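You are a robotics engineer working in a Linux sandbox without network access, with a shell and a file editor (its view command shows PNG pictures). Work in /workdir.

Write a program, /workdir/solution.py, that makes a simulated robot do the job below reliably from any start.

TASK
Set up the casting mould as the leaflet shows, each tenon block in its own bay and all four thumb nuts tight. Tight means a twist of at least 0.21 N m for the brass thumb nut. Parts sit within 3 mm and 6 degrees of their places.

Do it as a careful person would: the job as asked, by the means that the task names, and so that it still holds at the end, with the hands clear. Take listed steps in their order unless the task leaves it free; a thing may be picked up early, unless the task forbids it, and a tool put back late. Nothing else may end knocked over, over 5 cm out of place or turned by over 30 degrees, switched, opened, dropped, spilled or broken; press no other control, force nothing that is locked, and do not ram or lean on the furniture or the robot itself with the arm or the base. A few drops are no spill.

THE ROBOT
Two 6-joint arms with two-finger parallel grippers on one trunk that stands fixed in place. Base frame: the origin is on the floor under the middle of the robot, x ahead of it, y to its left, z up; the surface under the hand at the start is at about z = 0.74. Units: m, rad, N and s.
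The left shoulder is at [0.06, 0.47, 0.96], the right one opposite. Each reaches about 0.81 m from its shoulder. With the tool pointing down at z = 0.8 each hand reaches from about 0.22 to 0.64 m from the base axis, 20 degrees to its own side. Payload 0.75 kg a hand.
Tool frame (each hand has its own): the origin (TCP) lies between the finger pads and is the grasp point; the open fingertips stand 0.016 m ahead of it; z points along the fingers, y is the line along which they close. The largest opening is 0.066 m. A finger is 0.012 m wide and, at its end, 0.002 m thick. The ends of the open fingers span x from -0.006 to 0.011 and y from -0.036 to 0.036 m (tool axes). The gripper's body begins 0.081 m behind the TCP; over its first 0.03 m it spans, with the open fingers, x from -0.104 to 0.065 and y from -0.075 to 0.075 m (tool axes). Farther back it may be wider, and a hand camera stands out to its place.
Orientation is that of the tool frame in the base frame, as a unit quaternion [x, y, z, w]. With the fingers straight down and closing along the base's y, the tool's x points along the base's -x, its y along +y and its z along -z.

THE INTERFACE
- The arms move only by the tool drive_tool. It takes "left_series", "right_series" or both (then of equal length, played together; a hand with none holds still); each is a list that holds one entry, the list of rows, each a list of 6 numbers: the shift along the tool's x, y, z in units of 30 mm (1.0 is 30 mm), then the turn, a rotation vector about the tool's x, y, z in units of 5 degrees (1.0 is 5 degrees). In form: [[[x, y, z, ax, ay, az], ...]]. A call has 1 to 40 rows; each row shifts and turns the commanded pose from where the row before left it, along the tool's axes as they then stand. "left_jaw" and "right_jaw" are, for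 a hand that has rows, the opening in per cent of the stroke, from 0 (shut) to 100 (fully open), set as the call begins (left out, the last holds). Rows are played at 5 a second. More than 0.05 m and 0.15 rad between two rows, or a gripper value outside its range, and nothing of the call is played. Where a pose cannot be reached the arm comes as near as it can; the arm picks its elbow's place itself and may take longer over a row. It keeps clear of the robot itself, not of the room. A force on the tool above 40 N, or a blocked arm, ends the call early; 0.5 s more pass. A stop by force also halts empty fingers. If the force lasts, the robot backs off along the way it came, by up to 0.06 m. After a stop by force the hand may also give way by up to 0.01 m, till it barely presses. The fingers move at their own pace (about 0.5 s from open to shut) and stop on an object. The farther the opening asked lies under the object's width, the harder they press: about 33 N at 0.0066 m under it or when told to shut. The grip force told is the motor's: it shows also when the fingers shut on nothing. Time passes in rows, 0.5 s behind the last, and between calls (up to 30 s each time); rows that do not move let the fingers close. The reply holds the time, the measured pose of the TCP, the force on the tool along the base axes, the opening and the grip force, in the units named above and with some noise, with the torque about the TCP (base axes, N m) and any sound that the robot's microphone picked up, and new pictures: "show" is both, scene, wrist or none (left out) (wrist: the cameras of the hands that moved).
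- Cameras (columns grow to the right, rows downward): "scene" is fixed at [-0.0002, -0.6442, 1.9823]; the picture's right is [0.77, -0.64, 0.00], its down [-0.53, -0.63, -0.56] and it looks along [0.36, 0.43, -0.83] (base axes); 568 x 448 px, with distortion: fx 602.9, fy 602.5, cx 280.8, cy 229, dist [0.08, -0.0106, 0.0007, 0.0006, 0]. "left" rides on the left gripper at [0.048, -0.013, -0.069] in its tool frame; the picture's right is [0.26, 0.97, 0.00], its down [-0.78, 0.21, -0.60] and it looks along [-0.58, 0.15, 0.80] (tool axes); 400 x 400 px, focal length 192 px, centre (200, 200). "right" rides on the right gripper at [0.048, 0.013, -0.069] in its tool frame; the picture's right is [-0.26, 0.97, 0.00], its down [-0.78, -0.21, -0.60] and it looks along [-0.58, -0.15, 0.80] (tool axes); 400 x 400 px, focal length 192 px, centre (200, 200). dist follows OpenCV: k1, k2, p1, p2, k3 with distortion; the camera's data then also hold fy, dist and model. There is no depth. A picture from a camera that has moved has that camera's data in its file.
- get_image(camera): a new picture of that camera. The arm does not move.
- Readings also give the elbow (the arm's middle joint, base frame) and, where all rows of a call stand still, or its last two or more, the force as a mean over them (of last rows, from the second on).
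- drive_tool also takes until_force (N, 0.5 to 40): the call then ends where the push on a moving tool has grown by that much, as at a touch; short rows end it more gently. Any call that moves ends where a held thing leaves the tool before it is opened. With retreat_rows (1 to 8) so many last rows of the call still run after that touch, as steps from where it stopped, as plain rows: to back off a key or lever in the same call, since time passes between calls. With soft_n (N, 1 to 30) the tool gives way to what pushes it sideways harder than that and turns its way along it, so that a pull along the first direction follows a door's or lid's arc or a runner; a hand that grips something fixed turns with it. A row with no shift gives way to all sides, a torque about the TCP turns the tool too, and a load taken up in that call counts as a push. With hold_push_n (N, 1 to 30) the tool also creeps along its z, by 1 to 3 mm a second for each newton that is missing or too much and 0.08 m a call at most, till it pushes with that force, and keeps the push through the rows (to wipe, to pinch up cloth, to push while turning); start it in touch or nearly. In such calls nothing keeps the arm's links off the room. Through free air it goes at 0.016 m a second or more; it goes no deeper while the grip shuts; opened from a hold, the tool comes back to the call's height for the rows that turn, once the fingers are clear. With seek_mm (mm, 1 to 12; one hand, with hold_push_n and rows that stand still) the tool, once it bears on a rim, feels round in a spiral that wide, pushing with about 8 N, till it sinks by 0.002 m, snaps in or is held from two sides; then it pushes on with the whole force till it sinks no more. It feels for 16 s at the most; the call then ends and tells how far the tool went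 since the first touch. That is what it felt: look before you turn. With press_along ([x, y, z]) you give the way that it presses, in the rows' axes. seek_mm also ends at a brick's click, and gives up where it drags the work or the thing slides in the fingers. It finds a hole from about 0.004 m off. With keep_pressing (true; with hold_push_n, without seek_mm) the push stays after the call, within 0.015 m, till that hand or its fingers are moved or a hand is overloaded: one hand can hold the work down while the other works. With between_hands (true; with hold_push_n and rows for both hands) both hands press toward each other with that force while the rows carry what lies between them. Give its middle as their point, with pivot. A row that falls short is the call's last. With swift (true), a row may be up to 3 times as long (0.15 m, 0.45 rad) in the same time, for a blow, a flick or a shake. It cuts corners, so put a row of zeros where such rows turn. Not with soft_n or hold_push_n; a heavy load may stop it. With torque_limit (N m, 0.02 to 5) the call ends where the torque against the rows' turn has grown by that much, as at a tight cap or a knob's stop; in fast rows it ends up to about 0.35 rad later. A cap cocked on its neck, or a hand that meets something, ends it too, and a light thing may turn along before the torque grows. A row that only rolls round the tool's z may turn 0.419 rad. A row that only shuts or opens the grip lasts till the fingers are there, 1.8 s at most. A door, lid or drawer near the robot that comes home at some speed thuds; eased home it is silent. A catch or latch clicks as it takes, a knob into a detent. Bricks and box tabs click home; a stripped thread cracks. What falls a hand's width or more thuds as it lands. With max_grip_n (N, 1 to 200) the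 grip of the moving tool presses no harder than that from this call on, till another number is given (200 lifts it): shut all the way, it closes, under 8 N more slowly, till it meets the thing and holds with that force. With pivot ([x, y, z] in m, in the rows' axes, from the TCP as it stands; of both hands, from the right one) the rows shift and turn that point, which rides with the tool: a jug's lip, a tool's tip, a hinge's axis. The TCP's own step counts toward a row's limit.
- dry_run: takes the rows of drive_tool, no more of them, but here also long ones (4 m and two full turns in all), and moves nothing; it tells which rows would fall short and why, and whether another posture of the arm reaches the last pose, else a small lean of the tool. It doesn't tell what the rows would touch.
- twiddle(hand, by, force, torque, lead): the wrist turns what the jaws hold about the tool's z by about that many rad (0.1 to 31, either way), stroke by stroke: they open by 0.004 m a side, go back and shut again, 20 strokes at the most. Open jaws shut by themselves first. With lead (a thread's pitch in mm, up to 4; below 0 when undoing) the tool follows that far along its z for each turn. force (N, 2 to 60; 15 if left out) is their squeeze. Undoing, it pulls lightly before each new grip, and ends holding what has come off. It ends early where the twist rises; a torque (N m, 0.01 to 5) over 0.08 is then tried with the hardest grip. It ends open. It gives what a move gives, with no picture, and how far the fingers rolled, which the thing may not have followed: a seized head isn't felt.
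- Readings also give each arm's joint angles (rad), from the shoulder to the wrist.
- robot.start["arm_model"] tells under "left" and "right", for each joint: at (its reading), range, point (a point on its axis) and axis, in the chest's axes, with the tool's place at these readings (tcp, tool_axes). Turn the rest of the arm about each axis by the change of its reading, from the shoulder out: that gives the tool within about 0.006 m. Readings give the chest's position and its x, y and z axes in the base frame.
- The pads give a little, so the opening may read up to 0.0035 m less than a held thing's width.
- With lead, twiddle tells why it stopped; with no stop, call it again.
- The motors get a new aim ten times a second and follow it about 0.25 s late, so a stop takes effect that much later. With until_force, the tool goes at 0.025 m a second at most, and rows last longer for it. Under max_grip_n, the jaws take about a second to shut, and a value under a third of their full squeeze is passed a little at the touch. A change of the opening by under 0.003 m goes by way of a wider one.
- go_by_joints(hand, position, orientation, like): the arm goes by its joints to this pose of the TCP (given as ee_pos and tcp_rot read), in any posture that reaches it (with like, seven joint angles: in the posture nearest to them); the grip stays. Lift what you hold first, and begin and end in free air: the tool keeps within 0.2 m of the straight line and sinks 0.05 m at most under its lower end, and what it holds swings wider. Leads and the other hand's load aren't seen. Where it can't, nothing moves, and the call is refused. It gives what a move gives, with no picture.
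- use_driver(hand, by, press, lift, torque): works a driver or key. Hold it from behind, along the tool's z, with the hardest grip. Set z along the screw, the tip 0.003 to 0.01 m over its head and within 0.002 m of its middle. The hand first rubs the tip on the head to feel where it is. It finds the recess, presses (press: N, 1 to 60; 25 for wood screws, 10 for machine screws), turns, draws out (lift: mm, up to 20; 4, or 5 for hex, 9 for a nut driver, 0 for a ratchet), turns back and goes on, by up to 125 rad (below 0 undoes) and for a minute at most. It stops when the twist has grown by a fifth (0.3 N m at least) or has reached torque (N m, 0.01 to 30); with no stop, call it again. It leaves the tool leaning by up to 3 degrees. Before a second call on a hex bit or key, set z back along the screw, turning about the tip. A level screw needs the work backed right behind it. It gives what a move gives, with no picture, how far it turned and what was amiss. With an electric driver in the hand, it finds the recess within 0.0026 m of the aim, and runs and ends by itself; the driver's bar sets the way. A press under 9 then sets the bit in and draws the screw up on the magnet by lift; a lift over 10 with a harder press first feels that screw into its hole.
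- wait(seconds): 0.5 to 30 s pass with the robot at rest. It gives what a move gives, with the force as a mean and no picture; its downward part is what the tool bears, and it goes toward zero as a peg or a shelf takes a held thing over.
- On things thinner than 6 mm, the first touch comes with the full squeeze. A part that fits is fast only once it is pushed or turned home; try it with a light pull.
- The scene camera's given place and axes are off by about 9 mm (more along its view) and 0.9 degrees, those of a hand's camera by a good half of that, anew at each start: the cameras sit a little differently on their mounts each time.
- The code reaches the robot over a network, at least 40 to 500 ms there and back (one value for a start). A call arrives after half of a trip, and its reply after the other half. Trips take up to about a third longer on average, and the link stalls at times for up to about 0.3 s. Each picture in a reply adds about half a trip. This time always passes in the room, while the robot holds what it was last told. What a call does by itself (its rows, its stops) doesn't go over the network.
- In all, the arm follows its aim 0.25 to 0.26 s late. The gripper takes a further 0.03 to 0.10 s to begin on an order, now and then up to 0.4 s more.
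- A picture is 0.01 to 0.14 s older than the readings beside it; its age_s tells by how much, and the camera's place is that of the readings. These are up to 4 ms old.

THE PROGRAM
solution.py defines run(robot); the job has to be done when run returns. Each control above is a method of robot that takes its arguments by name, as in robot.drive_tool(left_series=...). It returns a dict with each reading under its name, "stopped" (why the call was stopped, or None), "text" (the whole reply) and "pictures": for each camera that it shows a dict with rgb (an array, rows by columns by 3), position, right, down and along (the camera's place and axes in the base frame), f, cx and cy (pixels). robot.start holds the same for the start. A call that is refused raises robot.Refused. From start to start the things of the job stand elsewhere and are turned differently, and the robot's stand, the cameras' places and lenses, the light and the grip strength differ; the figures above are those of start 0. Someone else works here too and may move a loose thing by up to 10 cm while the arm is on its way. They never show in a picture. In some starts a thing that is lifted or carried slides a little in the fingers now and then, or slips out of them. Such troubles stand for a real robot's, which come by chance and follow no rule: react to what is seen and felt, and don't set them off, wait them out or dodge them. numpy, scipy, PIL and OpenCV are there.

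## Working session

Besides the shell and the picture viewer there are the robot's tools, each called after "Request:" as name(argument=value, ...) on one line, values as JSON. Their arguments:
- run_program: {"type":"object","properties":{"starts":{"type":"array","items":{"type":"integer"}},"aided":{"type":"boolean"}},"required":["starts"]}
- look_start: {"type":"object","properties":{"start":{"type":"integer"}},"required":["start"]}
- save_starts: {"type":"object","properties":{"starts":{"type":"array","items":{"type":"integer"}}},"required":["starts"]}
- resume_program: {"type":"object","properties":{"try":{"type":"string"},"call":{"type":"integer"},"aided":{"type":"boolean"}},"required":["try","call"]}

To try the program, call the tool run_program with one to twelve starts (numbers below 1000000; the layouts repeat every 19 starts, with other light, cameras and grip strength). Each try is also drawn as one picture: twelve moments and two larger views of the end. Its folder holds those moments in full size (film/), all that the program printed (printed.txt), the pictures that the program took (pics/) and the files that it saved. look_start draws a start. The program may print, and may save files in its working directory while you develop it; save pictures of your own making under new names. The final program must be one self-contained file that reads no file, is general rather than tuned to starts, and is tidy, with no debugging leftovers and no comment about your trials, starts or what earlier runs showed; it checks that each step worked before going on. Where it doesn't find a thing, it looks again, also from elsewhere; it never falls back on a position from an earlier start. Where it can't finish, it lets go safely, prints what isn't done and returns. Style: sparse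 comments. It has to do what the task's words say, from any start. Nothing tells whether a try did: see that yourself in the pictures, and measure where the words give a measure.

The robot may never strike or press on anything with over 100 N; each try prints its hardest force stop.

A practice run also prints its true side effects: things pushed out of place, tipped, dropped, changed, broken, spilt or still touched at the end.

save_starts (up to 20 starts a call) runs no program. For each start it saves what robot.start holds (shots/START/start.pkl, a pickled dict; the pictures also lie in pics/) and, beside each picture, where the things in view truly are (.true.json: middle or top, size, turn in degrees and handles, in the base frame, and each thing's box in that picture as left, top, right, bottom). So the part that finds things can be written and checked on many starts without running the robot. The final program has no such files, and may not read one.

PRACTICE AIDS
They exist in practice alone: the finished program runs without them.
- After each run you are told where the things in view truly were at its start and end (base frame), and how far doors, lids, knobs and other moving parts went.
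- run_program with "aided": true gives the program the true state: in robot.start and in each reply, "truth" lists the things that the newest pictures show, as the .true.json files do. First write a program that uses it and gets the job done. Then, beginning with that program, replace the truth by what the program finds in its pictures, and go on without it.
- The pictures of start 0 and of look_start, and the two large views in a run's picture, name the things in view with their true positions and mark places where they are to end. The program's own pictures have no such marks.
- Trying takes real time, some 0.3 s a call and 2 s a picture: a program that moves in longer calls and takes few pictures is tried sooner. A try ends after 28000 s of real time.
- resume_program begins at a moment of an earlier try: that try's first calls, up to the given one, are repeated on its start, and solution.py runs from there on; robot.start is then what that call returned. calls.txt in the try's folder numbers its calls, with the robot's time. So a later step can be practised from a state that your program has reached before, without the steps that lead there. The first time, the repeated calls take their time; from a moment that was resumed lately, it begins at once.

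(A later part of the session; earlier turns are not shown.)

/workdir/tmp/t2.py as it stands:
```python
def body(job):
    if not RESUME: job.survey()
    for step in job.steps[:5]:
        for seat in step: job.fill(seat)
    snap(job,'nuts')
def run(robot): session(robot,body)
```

```bash
cd /workdir && ls && wc -l src/*.py tmp/z_log.py tmp/t2.py && cat mk.sh && cat src/a_base.py src/b_shapes.py
```

```text
ba.py
dev.py
e1.py
e2.py
e3.py
e4.py
e5.py
geo.py
kin.py
kin2.py
lib0.py
mk.sh
mont.py
pics
runs
shots
solution.py
src
start0
tmp
    90 src/a_base.py
   147 src/b_shapes.py
   252 src/c_vision.py
   191 src/d_parts.py
   386 src/e_world.py
   298 src/f_arm.py
   334 src/g_plan.py
   333 src/h_job.py
    82 tmp/z_log.py
     6 tmp/t2.py
  2119 total
#!/bin/bash
cd /workdir; cat src/[a-y]_*.py "$@" > solution.py
"""Set up the casting mould: tenon blocks, end walls, bay walls, clamp bars, washers and thumb nuts."""
import itertools

import cv2
import numpy as np
from scipy.spatial import ConvexHull
from scipy.spatial.transform import Rotation

MM = 1e-3
DEG = np.pi / 180
UP = np.array([0.0, 0.0, 1.0])
norm = np.linalg.norm
RANDOM = np.random.default_rng(0)


# ---------------------------------------------------------------- poses

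def rot_x(a):
    c, s = np.cos(a), np.sin(a)
    return np.array([[1, 0, 0], [0, c, -s], [0, s, c]])


def rot_y(a):
    c, s = np.cos(a), np.sin(a)
    return np.array([[c, 0, s], [0, 1, 0], [-s, 0, c]])


def rot_z(a):
    c, s = np.cos(a), np.sin(a)
    return np.array([[c, -s, 0], [s, c, 0], [0, 0, 1]])


def rot(vector):
    return cv2.Rodrigues(np.array(vector, float))[0]


def rotvec(R):
    return Rotation.from_matrix(R).as_rotvec()


def pose(p=(0, 0, 0), R=None):
    T = np.eye(4)
    T[:3, 3] = p
    if R is not None:
        T[:3, :3] = R
    return T


def inv(T):
    return pose(-T[:3, :3].T @ T[:3, 3], T[:3, :3].T)


def apply(T, points):
    return np.asarray(points) @ T[:3, :3].T + T[:3, 3]


def nudged(T, d):
    """T shifted by d[:3] and turned about its own origin by d[3:], both along the outer axes."""
    return pose(T[:3, 3] + d[:3], rot(d[3:]) @ T[:3, :3])


def shifted(T, d):
    return pose(T[:3, 3] + d, T[:3, :3])


def gap(A, B):
    """The nudge that takes A to B."""
    return np.r_[B[:3, 3] - A[:3, 3], rotvec(B[:3, :3] @ A[:3, :3].T)]


def unit(v):
    return v / np.maximum(norm(v, axis=-1, keepdims=True), 1e-12)


def yaw_of(T):
    return np.arctan2(T[1, 0], T[0, 0])


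def tilt_of(T):
    return np.arccos(np.clip(T[2, 2], -1, 1))


def wrap(a, period=2 * np.pi):
    return (a + period / 2) % period - period / 2


def spread(shift, turn):
    """Covariance of a nudge from its standard deviations in mm and degrees."""
    return np.diag(np.r_[np.broadcast_to(shift, 3) * MM, np.broadcast_to(turn, 3) * DEG] ** 2)


# ---------------------------------------------------------------- solids

COLOURS = {
    'none': (100, 100, 100), 'table': (108, 80, 64), 'tray': (165, 135, 88), 'plate': (72, 74, 79),
    'white': (200, 198, 192), 'yellow': (200, 155, 35), 'alu': (148, 150, 152), 'red': (175, 62, 54),
    'green': (72, 115, 68), 'blue': (62, 88, 160), 'brass': (160, 120, 42), 'black': (28, 28, 28),
    'shank': (55, 50, 46), 'steel': (140, 135, 130), 'paper': (190, 186, 178)}
MATERIAL = {name: k for k, name in enumerate(COLOURS)}
LOG_COLOUR = np.log(np.array(list(COLOURS.values()), float) + 12)
CORNERS = np.array(list(itertools.product((-1, 1), repeat=3)))
BOX_EDGES = [(i, j) for i in range(8) for j in range(i) if (CORNERS[i] != CORNERS[j]).sum() == 1]


class Shape:
    """Boxes, upright cylinders and convex hulls in one frame, with the lines that show in a picture."""

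    def __init__(self):
        self.boxes, self.cylinders, self.hulls = [], [], []
        self.lines, self.rings = [], []
        self.low, self.high = np.full(3, np.inf), np.full(3, -np.inf)

    def grow(self, points):
        self.low, self.high = np.minimum(self.low, points.min(0)), np.maximum(self.high, points.max(0))

    def box(self, centre, size, material, weight=1.0, R=np.eye(3)):
        centre, half = np.array(centre) * MM, np.array(size) * MM / 2
        self.boxes.append((centre, R, half, MATERIAL[material]))
        corners = centre + (CORNERS * half) @ R.T
        self.grow(corners)
        if weight:
            self.lines += [(corners[i], corners[j], weight, 0) for i, j in BOX_EDGES]
        return self

    def span(self, x, y, z, material, weight=1.0):
        ends = np.array([x, y, z], float)
        return self.box(ends.mean(1), np.abs(ends[:, 1] - ends[:, 0]), material, weight)

    def cylinder(self, xy, z, diameter, material, weight=1.0, rims=(1, 1)):
        centre = np.array([*xy, (z[0] + z[1]) / 2]) * MM
        self.cylinders.append((centre, diameter * MM / 2, (z[1] - z[0]) * MM / 2, MATERIAL[material], weight))
        self.grow(centre + CORNERS * [diameter, diameter, z[1] - z[0]] * MM / 2)
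        for level, share in zip(z, rims):
            if weight * share:
                self.rings.append((np.array([*xy, level]) * MM, diameter * MM / 2, weight * share, 0))
        return self

    def hole(self, xy, levels, diameter, weight=1.0):
        self.rings += [(np.array([*xy, z]) * MM, diameter * MM / 2, weight, 1) for z in levels]
        return self

    def recess(self, xy, z, size, weight=1.0):
        corners = [np.array([xy[0] + a * size[0] / 2, xy[1] + b * size[1] / 2, z]) * MM
                   for a, b in ((-1, -1), (1, -1), (1, 1), (-1, 1))]
        self.lines += [(corners[k - 1], corners[k], weight, 1) for k in range(4)]
        return self

    def hull(self, points, material):
        points = np.array(points) * MM
        self.grow(points)
        self.hulls.append((np.unique(ConvexHull(points).equations.round(9), axis=0), MATERIAL[material]))
        return self


class Body:
    def __init__(self, shape, T=None):
        self.shape, self.T = shape, np.eye(4) if T is None else T


def cast(bodies, origin, rays):
    """First hit of each ray: its parameter, the material, the surface normal and the body's index."""
    count = len(rays)
    depth, material = np.full(count, np.inf), np.zeros(count, int)
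    normal, owner = np.zeros((count, 3)), np.full(count, -1)

    def slab(o, d, half):
        middle, width = -o[:, None] / d, half[:, None] / np.abs(d)
        return middle - width, (middle + width).min(0)

    def keep(near, far, normals, stuff, axes):
        hit = np.flatnonzero((near <= far) & (near > 1e-4) & (near < depth[some]))
        if len(hit):
            ray = some[hit]
            depth[ray], material[ray], owner[ray], normal[ray] = near[hit], stuff, index, normals(hit) @ axes.T

    with np.errstate(all='ignore'):
        for index, body in enumerate(bodies):
            R, shape = body.T[:3, :3], body.shape
            o, d = (origin - body.T[:3, 3]) @ R, R.T @ rays.T + 1e-12
            enter, far = slab(o - (shape.low + shape.high) / 2, d, (shape.high - shape.low) / 2 + 1e-5)
            some = np.flatnonzero((enter.max(0) <= far) & (far > 0))
            if not len(some):
                continue
            d = d[:, some]
            for centre, axes, half, stuff in shape.boxes:
                way = axes.T @ d
                enter, far = slab((o - centre) @ axes, way, half)
                keep(enter.max(0), far, lambda h: -np.sign(way[:, h].T) * np.eye(3)[enter[:, h].argmax(0)],
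                     stuff, R @ axes)
            for centre, radius, half, stuff, _ in shape.cylinders:
                e = o - centre
                a, b = d[0] ** 2 + d[1] ** 2, e[0] * d[0] + e[1] * d[1]
                root = np.sqrt(b * b - a * (e[0] ** 2 + e[1] ** 2 - radius ** 2))
                side, cap = (-b - root) / a, -e[2] / d[2] - half / np.abs(d[2])
                far = np.minimum((-b + root) / a, -e[2] / d[2] + half / np.abs(d[2]))
                keep(np.maximum(side, cap), far,
                     lambda h: np.where((side[h] > cap[h])[:, None],
                                        (e + d[:, h].T * side[h, None]) * [1, 1, 0] / radius,
                                        -np.sign(d[2, h])[:, None] * UP), stuff, R)
            for planes, stuff in shape.hulls:
                rate = planes[:, :3] @ d
                t = -(planes[:, :3] @ o + planes[:, 3])[:, None] / rate
                enter = np.where(rate < 0, t, -np.inf)
                keep(enter.max(0), np.where(rate > 0, t, np.inf).min(0),
                     lambda h: planes[enter[:, h].argmax(0), :3], stuff, R)
    return depth, material, normal, owner


def outside(excess):
    """Signed distance from a solid, given how far a point lies beyond its half sizes."""
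    return norm(excess.clip(0), axis=-1) + excess.max(-1).clip(max=0)


def clearance(points, bodies, most=0.03):
    """Least signed distance between the points and the bodies, up to `most`."""
    points = points.reshape(-1, 3)
    for body in bodies:
        shape = body.shape
        local = apply(inv(body.T), points)
        local = local[((local > shape.low - max(most, 0)) & (local < shape.high + max(most, 0))).all(1)]
        if len(local):
            for centre, axes, half, _ in shape.boxes:
                most = min(most, outside(np.abs((local - centre) @ axes) - half).min())
            for centre, radius, half, _, _ in shape.cylinders:
                e = local - centre
                most = min(most, outside(np.column_stack([np.hypot(e[:, 0], e[:, 1]) - radius,
                                                          np.abs(e[:, 2]) - half])).min())
            for planes, _ in shape.hulls:
                most = min(most, (local @ planes[:, :3].T + planes[:, 3]).max(1).min())
    return most


def level_under(point, bodies):
    """Height of the first surface below a point."""
    return point[2] - cast(bodies, point, -UP[None])[0][0]
```

```bash
cd /workdir && cat src/f_arm.py src/h_job.py
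```

```text
# ---------------------------------------------------------------- the arms

UPPER_ARM, FOREARM, TOOL_LENGTH = np.array([0.06, 0, 0.3]), 0.3, 0.1997
FLANGE = np.array([[0, 0, 1.0], [0, 1, 0], [-1, 0, 0]])
LOWER = np.array([-2.0, -1.6, 0.4, -2.9, 0.22, -2.9])
UPPER = np.array([2.0, 1.21, 2.73, 2.9, 2.1, 2.9])
DOWN = np.diag([-1.0, 1, -1])
PARKED = np.array([0, -0.5, 2.0, 0, 1.55, 0])
SOFTNESS = np.array([0, 1.0, 1.1, 0, 6.0, 0])


class Trouble(Exception):
    """A step went wrong in a way that another attempt may put right."""


def chain(q):
    """Points on the joint axes, the axes and the tool's pose, all in the shoulder's frame."""
    waist = rot_z(q[0])
    elbow = waist @ rot_y(q[1]) @ UPPER_ARM
    forearm = waist @ rot_y(q[1] + q[2] - np.pi / 2)
    wrist = elbow + FOREARM * forearm[:, 0]
    hand = forearm @ rot_x(q[3]) @ rot_y(q[4])
    R = hand @ rot_x(q[5]) @ FLANGE
    points = np.array([0 * elbow, 0 * elbow, elbow, wrist, wrist, wrist])
    axes = np.array([UP, waist[:, 1], waist[:, 1], forearm[:, 0], hand[:, 1], hand[:, 0]])
    return points, axes, pose(wrist + TOOL_LENGTH * R[:, 2], R)


def forward(q):
    return chain(q)[2]


def joints_for(T):
    """Joint angles for tool poses in the shoulder's frame. Beyond reach the elbow is straight."""
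    wrist = T[..., :3, 3] - TOOL_LENGTH * T[..., :3, 2]
    x, y, z = np.moveaxis(wrist, -1, 0)
    a, b, d, bend = norm(UPPER_ARM), FOREARM, norm(wrist, axis=-1), np.arctan2(UPPER_ARM[0], UPPER_ARM[2])
    waist = np.arctan2(y, x)
    shoulder = np.arctan2(np.hypot(x, y), z) - np.arccos(np.clip((a * a + d * d - b * b) / (2 * a * d), -1, 1)) - bend
    elbow = np.pi - np.arccos(np.clip((a * a + b * b - d * d) / (2 * a * b), -1, 1)) + bend
    c, s, cp, sp = np.cos(waist), np.sin(waist), np.sin(shoulder + elbow), -np.cos(shoulder + elbow)
    forearm = np.stack([np.stack(row, -1) for row in ((c * cp, s * cp, -sp), (-s, c, 0 * c), (c * sp, s * sp, cp))], -2)
    W = forearm @ T[..., :3, :3] @ FLANGE.T
    return np.stack([waist, shoulder, elbow, np.arctan2(W[..., 1, 0], -W[..., 2, 0]), np.arccos(W[..., 0, 0].clip(-1, 1)),
                     np.arctan2(W[..., 0, 1], W[..., 0, 2])], -1)


def strain(q):
    """A cost that grows as joints near their limits, and is infinite beyond them."""
    room = np.minimum(q - LOWER, UPPER - q)
    cost = ((1 - room / [0.3, 0.12, 0.4, 0.8, 0.5, 0.8]).clip(0) ** 2 * [1, 1, 2, 1, 1, 1]).sum(-1)
    return np.where(room.min(-1) > 0, cost + 0.03 * (q[..., 3] ** 2 + q[..., 5] ** 2), np.inf)


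def lag(q, way):
    """How far the soft joints come to rest from their aim, given the way each last moved."""
    reach = np.hypot(*chain(q)[0][3, :2])
    return np.array([0, 0.036 * reach, 0.009, 0, 0, 0]) - way * np.array([0.004, 0.027 * reach, 0.008, 0.004, 0.004, 0.004])


def ramp(start, end, step=0.045):
    """Joint angles, row by row, that ease from one posture to another."""
    samples = [forward(start + share * (end - start)) for share in np.linspace(0, 1, 7)]
    steps = np.array([gap(a, b) for a, b in zip(samples, samples[1:])])
    count = 6 * max(norm(steps[:, :3], axis=1).max() / step, norm(steps[:, 3:], axis=1).max() / (3 * step))
    count = int(np.ceil(count))
    shares = np.cumsum(np.r_[0.5, np.ones(count - 1), 0.5]) / count if count > 1 else [1.0]
    return [start + share * (end - start) for share in shares]


class Arm:
    """One arm. It learns from its camera how far its true pose lies from its readings."""

    PRIOR = np.r_[[1.7 * DEG] * 6, 20 * MM, 20 * MM, 5 * MM, [0.7 * DEG] * 3, [4 * MM] * 3, [0.4 * DEG] * 3]

    def __init__(self, robot, name):
        self.robot, self.name = robot, name
        self.signs = np.array([-1, 1, 1, -1, 1, -1]) if name == 'left' else np.ones(6)
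        start = robot.start
        self.shoulder = pose(self.told(start)[:3, 3] - forward(self.angles(start))[:3, 3])
        self.mount = inv(self.told(start)) @ View(start['pictures'][name]).T
        self.origin, self.drift = self.shoulder, np.eye(4)
        self.errors, self.cov, self.fixes = np.zeros(18), np.diag(self.PRIOR ** 2), []
        self.held = self.grip = self.width = None
        self.read(start)
        self.lose_aim()

    def lose_aim(self):
        self.aim, self.wanted, self.way, self.adrift = self.q, self.q, np.zeros(6), True
        self.trim, self.landings = np.zeros(6), 0

    def told(self, reply):
        return pose(reply[f'{self.name}_ee_pos'], Rotation.from_quat(reply[f'{self.name}_tcp_rot']).as_matrix())

    def angles(self, reply):
        return np.array(reply[f'{self.name}_joint angles'])[[0, 1, 3, 4, 5, 6]] * self.signs

    def read(self, reply):
        self.q = self.refined(self.angles(reply), self.told(reply), 8e-4)
        self.opening = reply[f'{self.name}_grip_width'] / MM
        self.reply = reply

    def refined(self, q, told, doubt):
        """Joint angles that agree better with the told pose of the tool, which is read more finely."""
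        points, axes, T = chain(q)
        weight = 1 / np.repeat([1e-4, 7e-4], 3)
        J = np.hstack([np.cross(axes, T[:3, 3] - points), axes]).T * weight[:, None]
        return q + np.linalg.solve(J.T @ J + np.eye(6) / doubt ** 2, J.T @ (gap(self.shoulder @ T, told) * weight))

    @property
    def base(self):
        return nudged(self.origin, self.errors[6:12])

    def tool(self, q=None):
        return self.drift @ self.base @ forward((self.q if q is None else q) + self.errors[:6])

    def solve(self, T):
        return joints_for(inv(self.drift @ self.base) @ T) - self.errors[:6]

    def links(self, q):
        """Poses of the upper arm and the forearm, each with its z along it."""
        points, axes, _ = chain(q + self.errors[:6])
        ways = unit(points[2:4] - points[1:3])
        return [self.base @ pose(start, np.column_stack([np.cross(axes[1], way), axes[1], way]))
                for start, way in zip(points[1:3], ways)]

    def bodies(self, q=None):
        """The arm as it stands in the other arm's way and sight."""
        q, hand = self.q if q is None else q, fingers(self.opening)
        for *spans, _ in HAND_BOXES:
            hand.span(*(np.array(spans) + [-6, 6]), 'black', 0)
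        return [Body(hand, self.tool(q))] + [Body(LINK, T) for T in self.links(q)]

    def camera(self, q):
        """The camera's expected pose and how it depends on the errors."""
        base = self.base
        points, axes, T = chain(q + self.errors[:6])
        tool = base @ T
        camera = tool @ nudged(self.mount, self.errors[12:])
        axes, eye = axes @ base[:3, :3].T, camera[:3, 3]
        J = np.zeros((6, 18))
        J[:, :6] = np.hstack([np.cross(axes, eye - apply(base, points)), axes]).T
        J[:, 6:12] = np.eye(6)
        J[:3, 9:12] = np.cross(np.eye(3), eye - base[:3, 3]).T
        J[:3, 12:15] = J[3:, 15:] = tool[:3, :3]
        return camera, J

    def learn(self):
        for _ in range(3):
            info, pull = np.diag(self.PRIOR ** -2), -self.errors / self.PRIOR ** 2
            for q, seen, weight in self.fixes:
                camera, J = self.camera(q)
                miss = gap(camera, seen)
                doubt = np.linalg.inv(np.eye(6) + weight @ J @ self.cov @ J.T) @ weight
                weight = weight / (1 + (miss @ doubt @ miss / 25) ** 2)
                info, pull = info + J.T @ weight @ J, pull + J.T @ weight @ miss
            self.errors = self.errors + np.linalg.solve(info, pull)
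            self.cov = np.linalg.inv(info)

    def place_view(self, view, scene):
        """Put a view of this hand where the readings and the landmarks say. Gives information and support."""
        view.T, J = self.camera(view.q)
        tool = self.base @ forward(view.q + self.errors[:6])
        view.hand = [Body(fingers(view.opening), tool)]
        if self.held:
            view.hand.append(Body(self.held.shape, tool @ self.grip))
        expected = view.T
        info, fit = locate_camera(view, LANDMARKS, scene, 2 * J @ self.cov @ J.T + spread(0.5, 0.1))
        if fit < 0.3:
            for body in view.hand:
                body.T = expected @ inv(view.T) @ body.T
            view.T, info = expected, 0 * info
        return info, fit

    def add_fix(self, view, info):
        if info.any():
            weight = np.linalg.inv(np.eye(6) + info @ spread(0.3, 0.05)) @ info
            others = [fix for fix in self.fixes[10:] if norm(fix[0] - view.q) > 0.1]
            self.fixes = self.fixes[:10] + others[-40:] + [(view.q, view.T.copy(), weight)]
            self.learn()

    def calibrate(self, views):
        """Find the errors from scratch, beginning with the view that fits best. Gives how many views agree."""
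        ranked = sorted(views, key=lambda view: -self.place_view(view, FURNITURE)[1])
        for first in range(3):
            self.errors, self.cov, self.fixes = np.zeros(18), np.diag(self.PRIOR ** 2), []
            for view in ranked[first:] + ranked[:first]:
                self.add_fix(view, self.place_view(view, FURNITURE)[0])
            if len(self.fixes) > 0.7 * len(views):
                break
        self.fixes = []
        found = [(view, self.place_view(view, FURNITURE)[0]) for view in views]
        self.cov = np.diag(self.PRIOR ** 2)
        for view, info in found:
            self.add_fix(view, info)
        return len(self.fixes)

    def rows(self, path):
        """Rows for drive_tool, each with the posture that it aims at."""
        rows, last = [], self.aim
        for q in path:
            step = gap(forward(last), forward(q))
            parts = int(max(norm(step[:3]) / 0.047, norm(step[3:]) / 0.14)) + 1
            for aim in np.linspace(last, q, parts + 1)[1:]:
                T, last = inv(forward(last)) @ forward(aim), aim
                rows.append((np.r_[T[:3, 3] / 0.03, rotvec(T[:3, :3]) / (5 * DEG)].tolist(), aim))
        return rows

    def drive(self, path, jaw=None, **options):
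        """Aim at the postures of a path one after another. `jaw` is the opening in mm."""
        rows = self.rows(path)
        if jaw is not None:
            options[f'{self.name}_jaw'] = float(np.clip(jaw / 0.66, 0, 100))
        for begin in range(0, len(rows), 40):
            series, aims = zip(*rows[begin:begin + 40])
            self.read(self.robot.drive_tool(**{f'{self.name}_series': [list(series)]}, **options))
            self.aim = aims[-1]
            if self.reply['stopped']:
                self.lose_aim()
                raise Trouble(f'the {self.name} arm stopped: {self.reply["stopped"]}')

    def follow(self, path, jaw=None, **options):
        """Pass through postures, aiming beyond them by the joints' lag."""
        aims = []
        for q in path:
            self.way, self.wanted = (self.way + (q - self.wanted) / 0.002).clip(-1, 1), q
            aims.append(q - lag(q, self.way) + self.trim)
        self.drive(aims, jaw, **options)

    def glide(self, T, step, jaw=None):
        """Go straight to a pose, in rows of `step` at the most."""
        start = self.tool(self.wanted)
        way = gap(start, T)
        count = int(max(norm(way[:3]), 0.1 * norm(way[3:])) / step) + 1
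        self.follow([self.solve(nudged(start, way * (k + 1) / count)) for k in range(count)], jaw)

    def set_jaw(self, jaw, rows=2):
        self.drive([self.aim] * rows, jaw)

    def miss(self, T, points):
        """How far points of the tool frame lie from where a pose wants them; height counts for less."""
        return norm((apply(self.tool(), points) - apply(T, points)) * [1, 1, 0.4], axis=1).max()

    def give(self, T, point):
        """The way in which the aim must pass a blocked point for the soft arm to press it straight down."""
        points, axes, _ = chain(self.solve(T))
        levers = np.cross(axes, apply(inv(self.base), point) - points) @ self.base[:3, :3].T
        way = levers.T @ (SOFTNESS * levers[:, 2])
        return -way / way[2]

    def descend(self, T, way=-UP, beyond=0.0, jaw=None):
        """Come down to a pose from a little above it, every joint always from the same side."""
        target = self.solve(T)
        lead = self.solve(shifted(T, -0.01 * way)) - target
        extra = np.where(np.abs(lead) < 0.007, np.where(lead < -0.002, -0.007, 0.007) - lead, 0)
        path = [target + share * lead + early * extra
                for share, early in ((1, 1), (1, 1), (0.7, 0.3), (0.4, 0), (0.17, 0), (0, 0))]
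        self.follow(path + [self.solve(shifted(T, share * beyond * way)) for share in (0.5, 1) if beyond], jaw)

    def correct(self, T):
        """Trim the aim toward a pose; the landings scatter, so each one counts for less than the last."""
        self.landings += 1
        self.trim = (self.trim + max(1 / self.landings, 0.35) * (self.solve(T) - self.q)).clip(-0.04, 0.04)

    def land(self, T, points, tolerance, tries=6, jaw=None, way=-UP):
        """Descend to a pose in free air again and again, until it is met."""
        for _ in range(tries):
            self.descend(T, way, jaw=jaw)
            if self.miss(T, points) < tolerance:
                return True
            self.correct(T)
        return False

    def press(self, depth, step=2.5 * MM):
        """Aim lower by `depth`; where something is in the way, the soft arm bears on it lightly."""
        self.glide(shifted(self.tool(self.wanted), -depth * UP), step)

    def relax(self, jaw=None):
        """Take the aim back to the height that the hand has, so that it stops bearing down."""
        T = self.tool(self.wanted)
        self.wanted = self.solve(shifted(T, max(self.tool()[2, 3] - T[2, 3], 0) * UP))
        self.follow([self.wanted], jaw)

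    def anchor(self, q):
        """Go to a posture by an absolute order, so that the commanded pose is known again."""
        T, like = self.shoulder @ forward(q), np.insert(q * self.signs, 2, 0)
        self.read(self.robot.go_by_joints(hand=self.name, position=T[:3, 3].tolist(), like=like.tolist(),
                                          orientation=Rotation.from_matrix(T[:3, :3]).as_quat().tolist()))
        self.lose_aim()
        if not self.reply['stopped']:
            self.aim, self.adrift = q, False

    def picture(self):
        view = Sight(self.robot.get_image(camera=self.name)['pictures'][self.name])
        view.q = self.q = self.refined(self.q, view.T @ inv(self.mount), 3e-3)
        view.opening = self.opening
        return view


# ---------------------------------------------------------------- the job

# Targets of the first looks, for the left hand: x, y and distance in mm; swing, tilt and roll in degrees.
SURVEY = [(-180, 300, 300, 0, 0, 0), (0, 400, 300, 0, 10, -30), (200, 320, 300, 0, 20, 0), (20, 200, 270, -30, 10, 20),
          (40, 20, 270, 10, 35, 0), (0, 20, 300, -30, 20, -35), (-30, 30, 260, 30, 10, 40), (-170, 20, 300, 20, 0, 0),
          (-190, 170, 300, 0, 0, 0)]
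PECK = 4.5 * MM


def about_pinch(cov, grip):
    """Covariance of a held part's nudge, given that of one about the point where it is pinched."""
< truncated lines 311-348 >
...e(self, arm, end, jaw=None):
        """Go to a posture if there is a clear way. Gives whether there was."""
        if arm.adrift:
            arm.anchor(arm.q - lag(arm.q, -1))
        if np.allclose(arm.wanted, end):
            return True
        other = self.other(arm)
        stations = route(arm, arm.q, end, max(arm.opening, jaw or 0), self.world.scene() + other.bodies() + self.loads(other))
        if stations is None:
            return False
        stations = [arm.wanted] + stations
        arm.drift, arm.trim, arm.landings = np.eye(4), np.zeros(6), 0
        arm.follow([q for a, b in zip(stations, stations[1:]) for q in ramp(a, b)] + [end], jaw)
        return True

    def look(self, *arms):
        """Take pictures with the hands' cameras, and learn from them where the hands and the first one's load are."""
        views, scene = [], self.world.scene()
        for arm in arms:
            view, other = arm.picture(), self.other(arm)
            arm.add_fix(view, arm.place_view(view, scene + other.bodies() + self.loads(other))[0])
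            arm.drift = view.T @ inv(arm.camera(view.q)[0])
            view.hand = view.hand[:1] + other.bodies()
            views.append(view)
        if arms[0].held:
            self.check_hold(arms[0], views)
        for view in views:
            view.hand += self.loads(*self.arms)
            view.sort_colours(scene)
        return views

    def check_hold(self, arm, views):
        """Find how the held part lies in the fingers. One view alone tells little of its depth."""
        part, tool, found = arm.held, arm.tool(), []
        turn = np.kron(np.eye(2), tool[:3, :3])
        if arm.opening < arm.width - 5:
            raise Trouble(f'the {part.kind.name} has slipped out of the fingers')
        depth = 0.2 if len(views) == 1 else 1
        firm = about_pinch(spread(np.array([1, 0.5, 1]) * depth, (0.5, 1.5 * depth, 0.5)), arm.grip)
        turned = firm + about_pinch(spread(0, (0, 7, 0)), arm.grip)
        for cov in (firm, turned, turned + about_pinch(spread((4, 0, 4), 0), arm.grip)):
            part.T = tool @ arm.grip
            fit = locate_body(part, views, self.world.scene() + [part], turn @ cov @ turn.T)[1]
            found.append((fit - 0.015 / depth * len(found), fit, part.kind.nearest(part.T, tool @ arm.grip)))
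        _, part.fit, part.T = max(found, key=lambda entry: entry[0])
        arm.grip = inv(tool) @ part.T

    def watch(self, arm, sights, postures):
        """Post the other arm where it sees some points while this one works in some postures. Gives who can look."""
        other = self.other(arm)
        scene = self.world.scene() + [body for q in postures for body in arm.bodies(q)]
        near = norm(other.camera(other.q)[0][:3, 3] - np.mean(sights, 0)) < 0.36
        if near and room_at(other, other.q, 66, scene) > 0.02 and in_sight(other, other.q, sights, scene) == 1:
            return arm, other
        swing = (12 if other.name == 'left' else -12) * DEG
        q = viewpoint(other, sights, (0.24, 0.28, 0.33, 0.39), scene, swing, 10 * DEG, np.array([0, -50, 50]) * DEG)
        if q is not None and (self.move(other, q, 66) or self.move(other, PARKED) and self.move(other, q, 66)):
            return arm, other
        self.move(other, PARKED)
        return (arm,)

    def overview(self):
        """The scene camera's picture, with what the dark arms hide now filled in from the first one."""
        first, picture = self.robot.start['pictures']['scene']['rgb'], self.robot.get_image(camera='scene')['pictures']['scene']
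        lighter = cv2.blur(first.sum(2) / (picture['rgb'].sum(2) + 1.0), (3, 3)) > 1.1
        return {**picture, 'rgb': np.where(lighter[..., None], first, picture['rgb'])}

    def survey(self):
        for arm in self.arms:
            arm.anchor(PARKED)
            arm.wanted = PARKED
        tries = [(*find_tray(picture), picture) for picture in (self.overview(), self.robot.start['pictures']['scene'])]
        frame, _, picture = tries[0] if tries[0][1] > 0.8 * tries[1][1] else tries[1]
        above, ROOM.T = Sight(picture), inv(frame)
        above.T = inv(frame) @ above.T
        locate_camera(above, LANDMARKS, FURNITURE, spread(10, 0.9))
        above.sort_colours(FURNITURE)
        self.world.find_leaflet([above])
        views = []
        for arm in self.arms:
            arm.origin = inv(frame) @ arm.shoulder
        for arm, side in zip(self.arms, (1, -1)):
            taken = []
            for x, y, distance, swing, tilt, roll in SURVEY:
                q = viewpoint(arm, np.array([(x, side * y, 0)]) * MM, [distance * MM], FURNITURE,
                              side * swing * DEG, tilt * DEG, [side * roll * DEG])
                if q is not None:
                    self.travel(arm, q, 66)
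                    taken.append(arm.picture())
            if arm.calibrate(taken) < 4:
                raise Trouble(f'the {arm.name} camera does not find the tray')
            self.move(arm, PARKED)
            views += taken
        for view in views:
            view.sort_colours(FURNITURE)
        self.world.find_leaflet(views + [above])
        self.world.check_racks(views + [above])
        for view in views:
            self.world.absorb(view)
        self.world.review(views)
        return views

    # ------------------------------------------------ taking and putting down

    def choose(self, seat):
        """The loose part that is easiest to bring to a seat, and the plan for it."""
        parts = sorted(self.world.loose(seat.kind), key=lambda part: norm(part.T[:3, 3] - seat.T[:3, 3]))
        for quick in (True, False):
            plans = [(plan_for(self.arms, part, seat, self.world.scene(part), quick), part) for part in parts]
            plans = [(plan, part) for plan, part in plans if plan and (plan.cost < 4 or not quick)]
            if plans:
                return min(plans, key=lambda entry: entry[0].cost)
        raise Trouble(f'no {seat.kind.name} is found within reach')

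    def approach(self, seat):
        """Hover over a part for a seat, once a close look agrees with the plan. Gives both."""
        for _ in range(5):
            plan, part = self.choose(seat)
            expected = part.T
            self.travel(plan.arm, plan.arm.solve(shifted(plan.tool, HOVER * UP)), 66)
            view, = self.look(plan.arm)
            there = self.world.confirm(part, view)
            self.world.absorb(view, part)
            self.world.prune()
            if there and part in self.world.parts:
                part.T = part.kind.nearest(part.T, expected)
                plan.tool, change = part.T @ inv(expected) @ plan.tool, gap(expected, part.T)
                fits = hand_room(plan.tool, plan.opening, self.world.scene(), MM) > (-2 * MM if plan.cost > 10 else 0.2 * MM)
                if fits and norm(change[:3]) < 0.015 and norm(change[3:]) < 0.2 and np.isfinite(strain(plan.arm.solve(plan.tool))):
                    return plan, part
                part.T = part.kind.upright(part.T)
        raise Trouble(f'the {seat.kind.name} is not where it seemed to be')

    def take(self, plan, part):
        arm, kind = plan.arm, part.kind
        top = part.T[2, 3] + kind.depth(-part.T[:3, :3])
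        over = shifted(plan.tool, (top + 5 * MM - apply(plan.tool, TIPS)[:, 2].min()) * UP)
        arm.land(over, TIPS, 1.2 * MM, 4, plan.opening)
        arm.glide(plan.tool, 4 * MM)
        high = apply(arm.tool(), PINCH)[2] - apply(plan.tool, PINCH)[2]
        if high > 0.7 * MM:
            arm.press(min(high, 4 * MM))
        if arm.miss(plan.tool, TIPS) > 3 * MM or apply(arm.tool(), PINCH)[2] - apply(plan.tool, PINCH)[2] > 2.5 * MM:
            raise Trouble(f'the fingers did not get down round the {kind.name}')
        tool = arm.tool()
        arm.set_jaw(0, 3)
        if not plan.width - 4.5 < arm.opening < plan.opening - 4:
            arm.set_jaw(plan.opening)
            raise Trouble(f'the fingers did not close on the {kind.name}')
        self.world.parts.remove(part)
        arm.held, arm.width = part, plan.width
        arm.grip = squared_up(kind, inv(tool) @ part.T)
        arm.glide(shifted(arm.tool(arm.wanted), HOVER * UP), 9 * MM)
        self.look(arm)

    def let_go(self, arm, opening, rise=HOVER):
        """Open the fingers and lift them clear. Gives the part, which is in the world again."""
        part = arm.held
        part.T, part.views, part.racked = arm.tool() @ arm.grip, [], False
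        arm.relax()
        arm.set_jaw(opening)
        arm.held = None
        self.world.parts.append(part)
        arm.glide(shifted(arm.tool(arm.wanted), rise * UP), 7 * MM)
        return part

    def put_down(self, arm, stop):
        """Set the held part on a free spot, as near as may be to the pose `stop`."""
        kind = arm.held.kind
        site = staging_site([arm], kind, self.world.scene(), 0.6 * MM, inv(arm.grip)[None])
        if stop is not None:
            site.cost[0, :, 0] += [norm(gap(stop, T) * np.repeat([60, 8], 3)) for T in site.poses]
        k = site.best(0, 0, arm.width) if len(site.poses) else None
        if k is None:
            raise Trouble(f'no place to put the {kind.name} down')
        self.travel(arm, arm.solve(shifted(site.tool(k, 0), 0.025 * UP)))
        self.look(arm)
        tool = site.poses[k] @ inv(arm.grip)
        arm.land(shifted(tool, 6 * MM * UP), TIPS, 2 * MM, 2)
        arm.press(0.009)
        part = self.let_go(arm, site.allows(k, 0))
        part.T = kind.upright(lying_flat(kind, part.T, Ground(self.world.scene(part), part.T[:3, 3])))

    # ------------------------------------------------ fitting

    def sunk(self, arm, seat):
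        """How far the corners of the held part's underside are past the mouth of its seat."""
        kind = seat.kind
        corners = apply(kind.upright(arm.tool() @ arm.grip), kind.half * CORNERS[::2] * [*[0.4 if kind.is_round else 1] * 2, 1])
        return seat.T[2, 3] - kind.half[2] + seat.entry - corners[:, 2]

    def follow_slots(self, seat, views):
        """The end walls have play in their grooves: aim a bay wall at its slots as they stand."""
        ends = []
        for end in self.steps[1]:
            end.part.T = end.T.copy()
            locate_body(end.part, views, self.world.scene(), spread((0.5, 0.6, 0.1), (1.0, 0.1, 0.3)))
            slot = min(SLOTS, key=lambda x: abs(apply(end.T, [x * MM, 0, 0])[0] - seat.T[0, 3]))
            ends.append(apply(end.part.T, np.array([slot, 1.6, 23]) * MM))
        along = ends[1] - ends[0]
        seat.T = pose((*np.mean(ends, 0)[:2], seat.T[2, 3]), rot_z(np.arctan2(along[1], along[0])))

    def release_pose(self, arm, seat):
        """Where the held part is to be let go, the pose in which it meets its seat's mouth, and the jaw's opening."""
        site = seat_site([arm], seat, self.world.scene(), 0.4 * MM, inv(arm.grip)[None])
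        now = arm.tool() @ arm.grip
        if norm(now[:2, 3] - seat.T[:2, 3]) < 0.02:
            site.cost[0, :, 0] += [3 * norm(gap(now, T)[3:]) for T in site.poses]
        k = site.best(0, 0, arm.width)
        if k is None:
            raise Trouble(f'the {seat.kind.name} cannot be put in as it is held')
        goal = site.poses[k]
        rise = seat.T[2, 3] + seat.entry - goal[2, 3]
        return goal, shifted(goal, rise * seat.kind.upright(goal)[:3, 2]), site.allows(k, 0)

    def peck(self, arm, seat, mouth):
        """Set the held part down lightly on its seat's mouth a few times, until it sinks in. Gives whether it did."""
        T, ends = mouth @ inv(arm.grip), apply(arm.grip, seat.kind.half * [(-1, 0, 0), (1, 0, 0)])
        way = arm.give(T, mouth[:3, 3] - seat.kind.half[2] * UP)
        while arm.landings < 2:
            arm.land(shifted(T, -(9 - 3 * arm.landings) * MM * way), ends, 0, 1, way=way)
        for _ in range(4):
            arm.descend(T, way, PECK)
            if self.sunk(arm, seat).mean() > 0.45 * PECK:
                return True
            here = arm.tool() @ arm.grip
            arm.correct(nudged(here, gap(here, mouth) * [1, 1, 0, 0, 0, 1]) @ inv(arm.grip))
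        return False

    def slide_in(self, arm, seat, goal, mouth, eyes):
        """Take a part that has entered on down in growing steps, while every corner follows. Gives whether they did."""
        way, depth, sent = unit(gap(mouth, goal)[:3]), norm(gap(mouth, goal)[:3]), PECK
        while self.sunk(arm, seat).min() > 0.5 * min(sent, depth):
            if sent >= depth:
                return True
            sent = min(3 * sent, depth)
            arm.glide(shifted(mouth, sent * way) @ inv(arm.grip), 4 * MM)
            self.look(*eyes)
        return False

    def insert(self, arm, seat):
        kind, eyes = seat.kind, None
        for _ in range(14):
            goal, mouth, opening = self.release_pose(arm, seat)
            off = gap(arm.tool() @ arm.grip, mouth)
            if eyes is None or norm(off[:2]) > 0.012 or norm(off[3:]) > 0.3:
                poses = [shifted(mouth, 0.022 * UP) @ inv(arm.grip), goal @ inv(arm.grip)]
                self.travel(arm, arm.solve(poses[0]))
                sights = apply(kind.upright(mouth), kind.half * [(-0.9, 0, 0.3), (0.9, 0, 0.3), (0, 0, -1)])
                eyes = self.watch(arm, sights, arm.solve(np.array(poses + [shifted(poses[0], 0.03 * UP)])))
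            else:
                self.peck(arm, seat, mouth)
            views = self.look(*eyes)
            if self.slide_in(arm, seat, goal, mouth, eyes):
                part = self.let_go(arm, opening, HOVER + (mouth[2, 3] - goal[2, 3]) / 2)
                return self.check_seat(seat, part, self.look(*eyes))
            if self.sunk(arm, seat).max() > 1.5 * MM:
                arm.glide(shifted(arm.tool(), (self.sunk(arm, seat).max() + 6 * MM) * UP), 4 * MM)
                views = self.look(*eyes)
            if kind is BAY_WALL:
                self.follow_slots(seat, views)
        raise Trouble(f'the {kind.name} does not go in')

    def check_seat(self, seat, part, views):
        """Count a part as seated if the views show it in its place; else it is loose, wherever they show it."""
        kind, dropped = seat.kind, part.T
        part.T = seat.T.copy()
        fit = locate_body(part, views, self.world.scene(), spread(1.5, np.clip(0.1 / kind.half.max(), 1, 4)))[1]
        off = norm((apply(kind.nearest(part.T, seat.T), kind.rim) - apply(seat.T, kind.rim)), axis=1).max()
        if fit > 0.25 and off < 2.8 * MM:
            part.T, part.seat, seat.part = seat.T.copy(), seat, part
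        else:
            part.T, part.seat, seat.part = dropped, None, None
            self.world.refit(part, views, thorough=True)
        return fit, off

    def fill(self, seat):
        while seat.part is None:
            plan, part = self.approach(seat)
            self.take(plan, part)
            if plan.direct:
                self.insert(plan.arm, seat)
            else:
                self.put_down(plan.arm, plan.stop)
```

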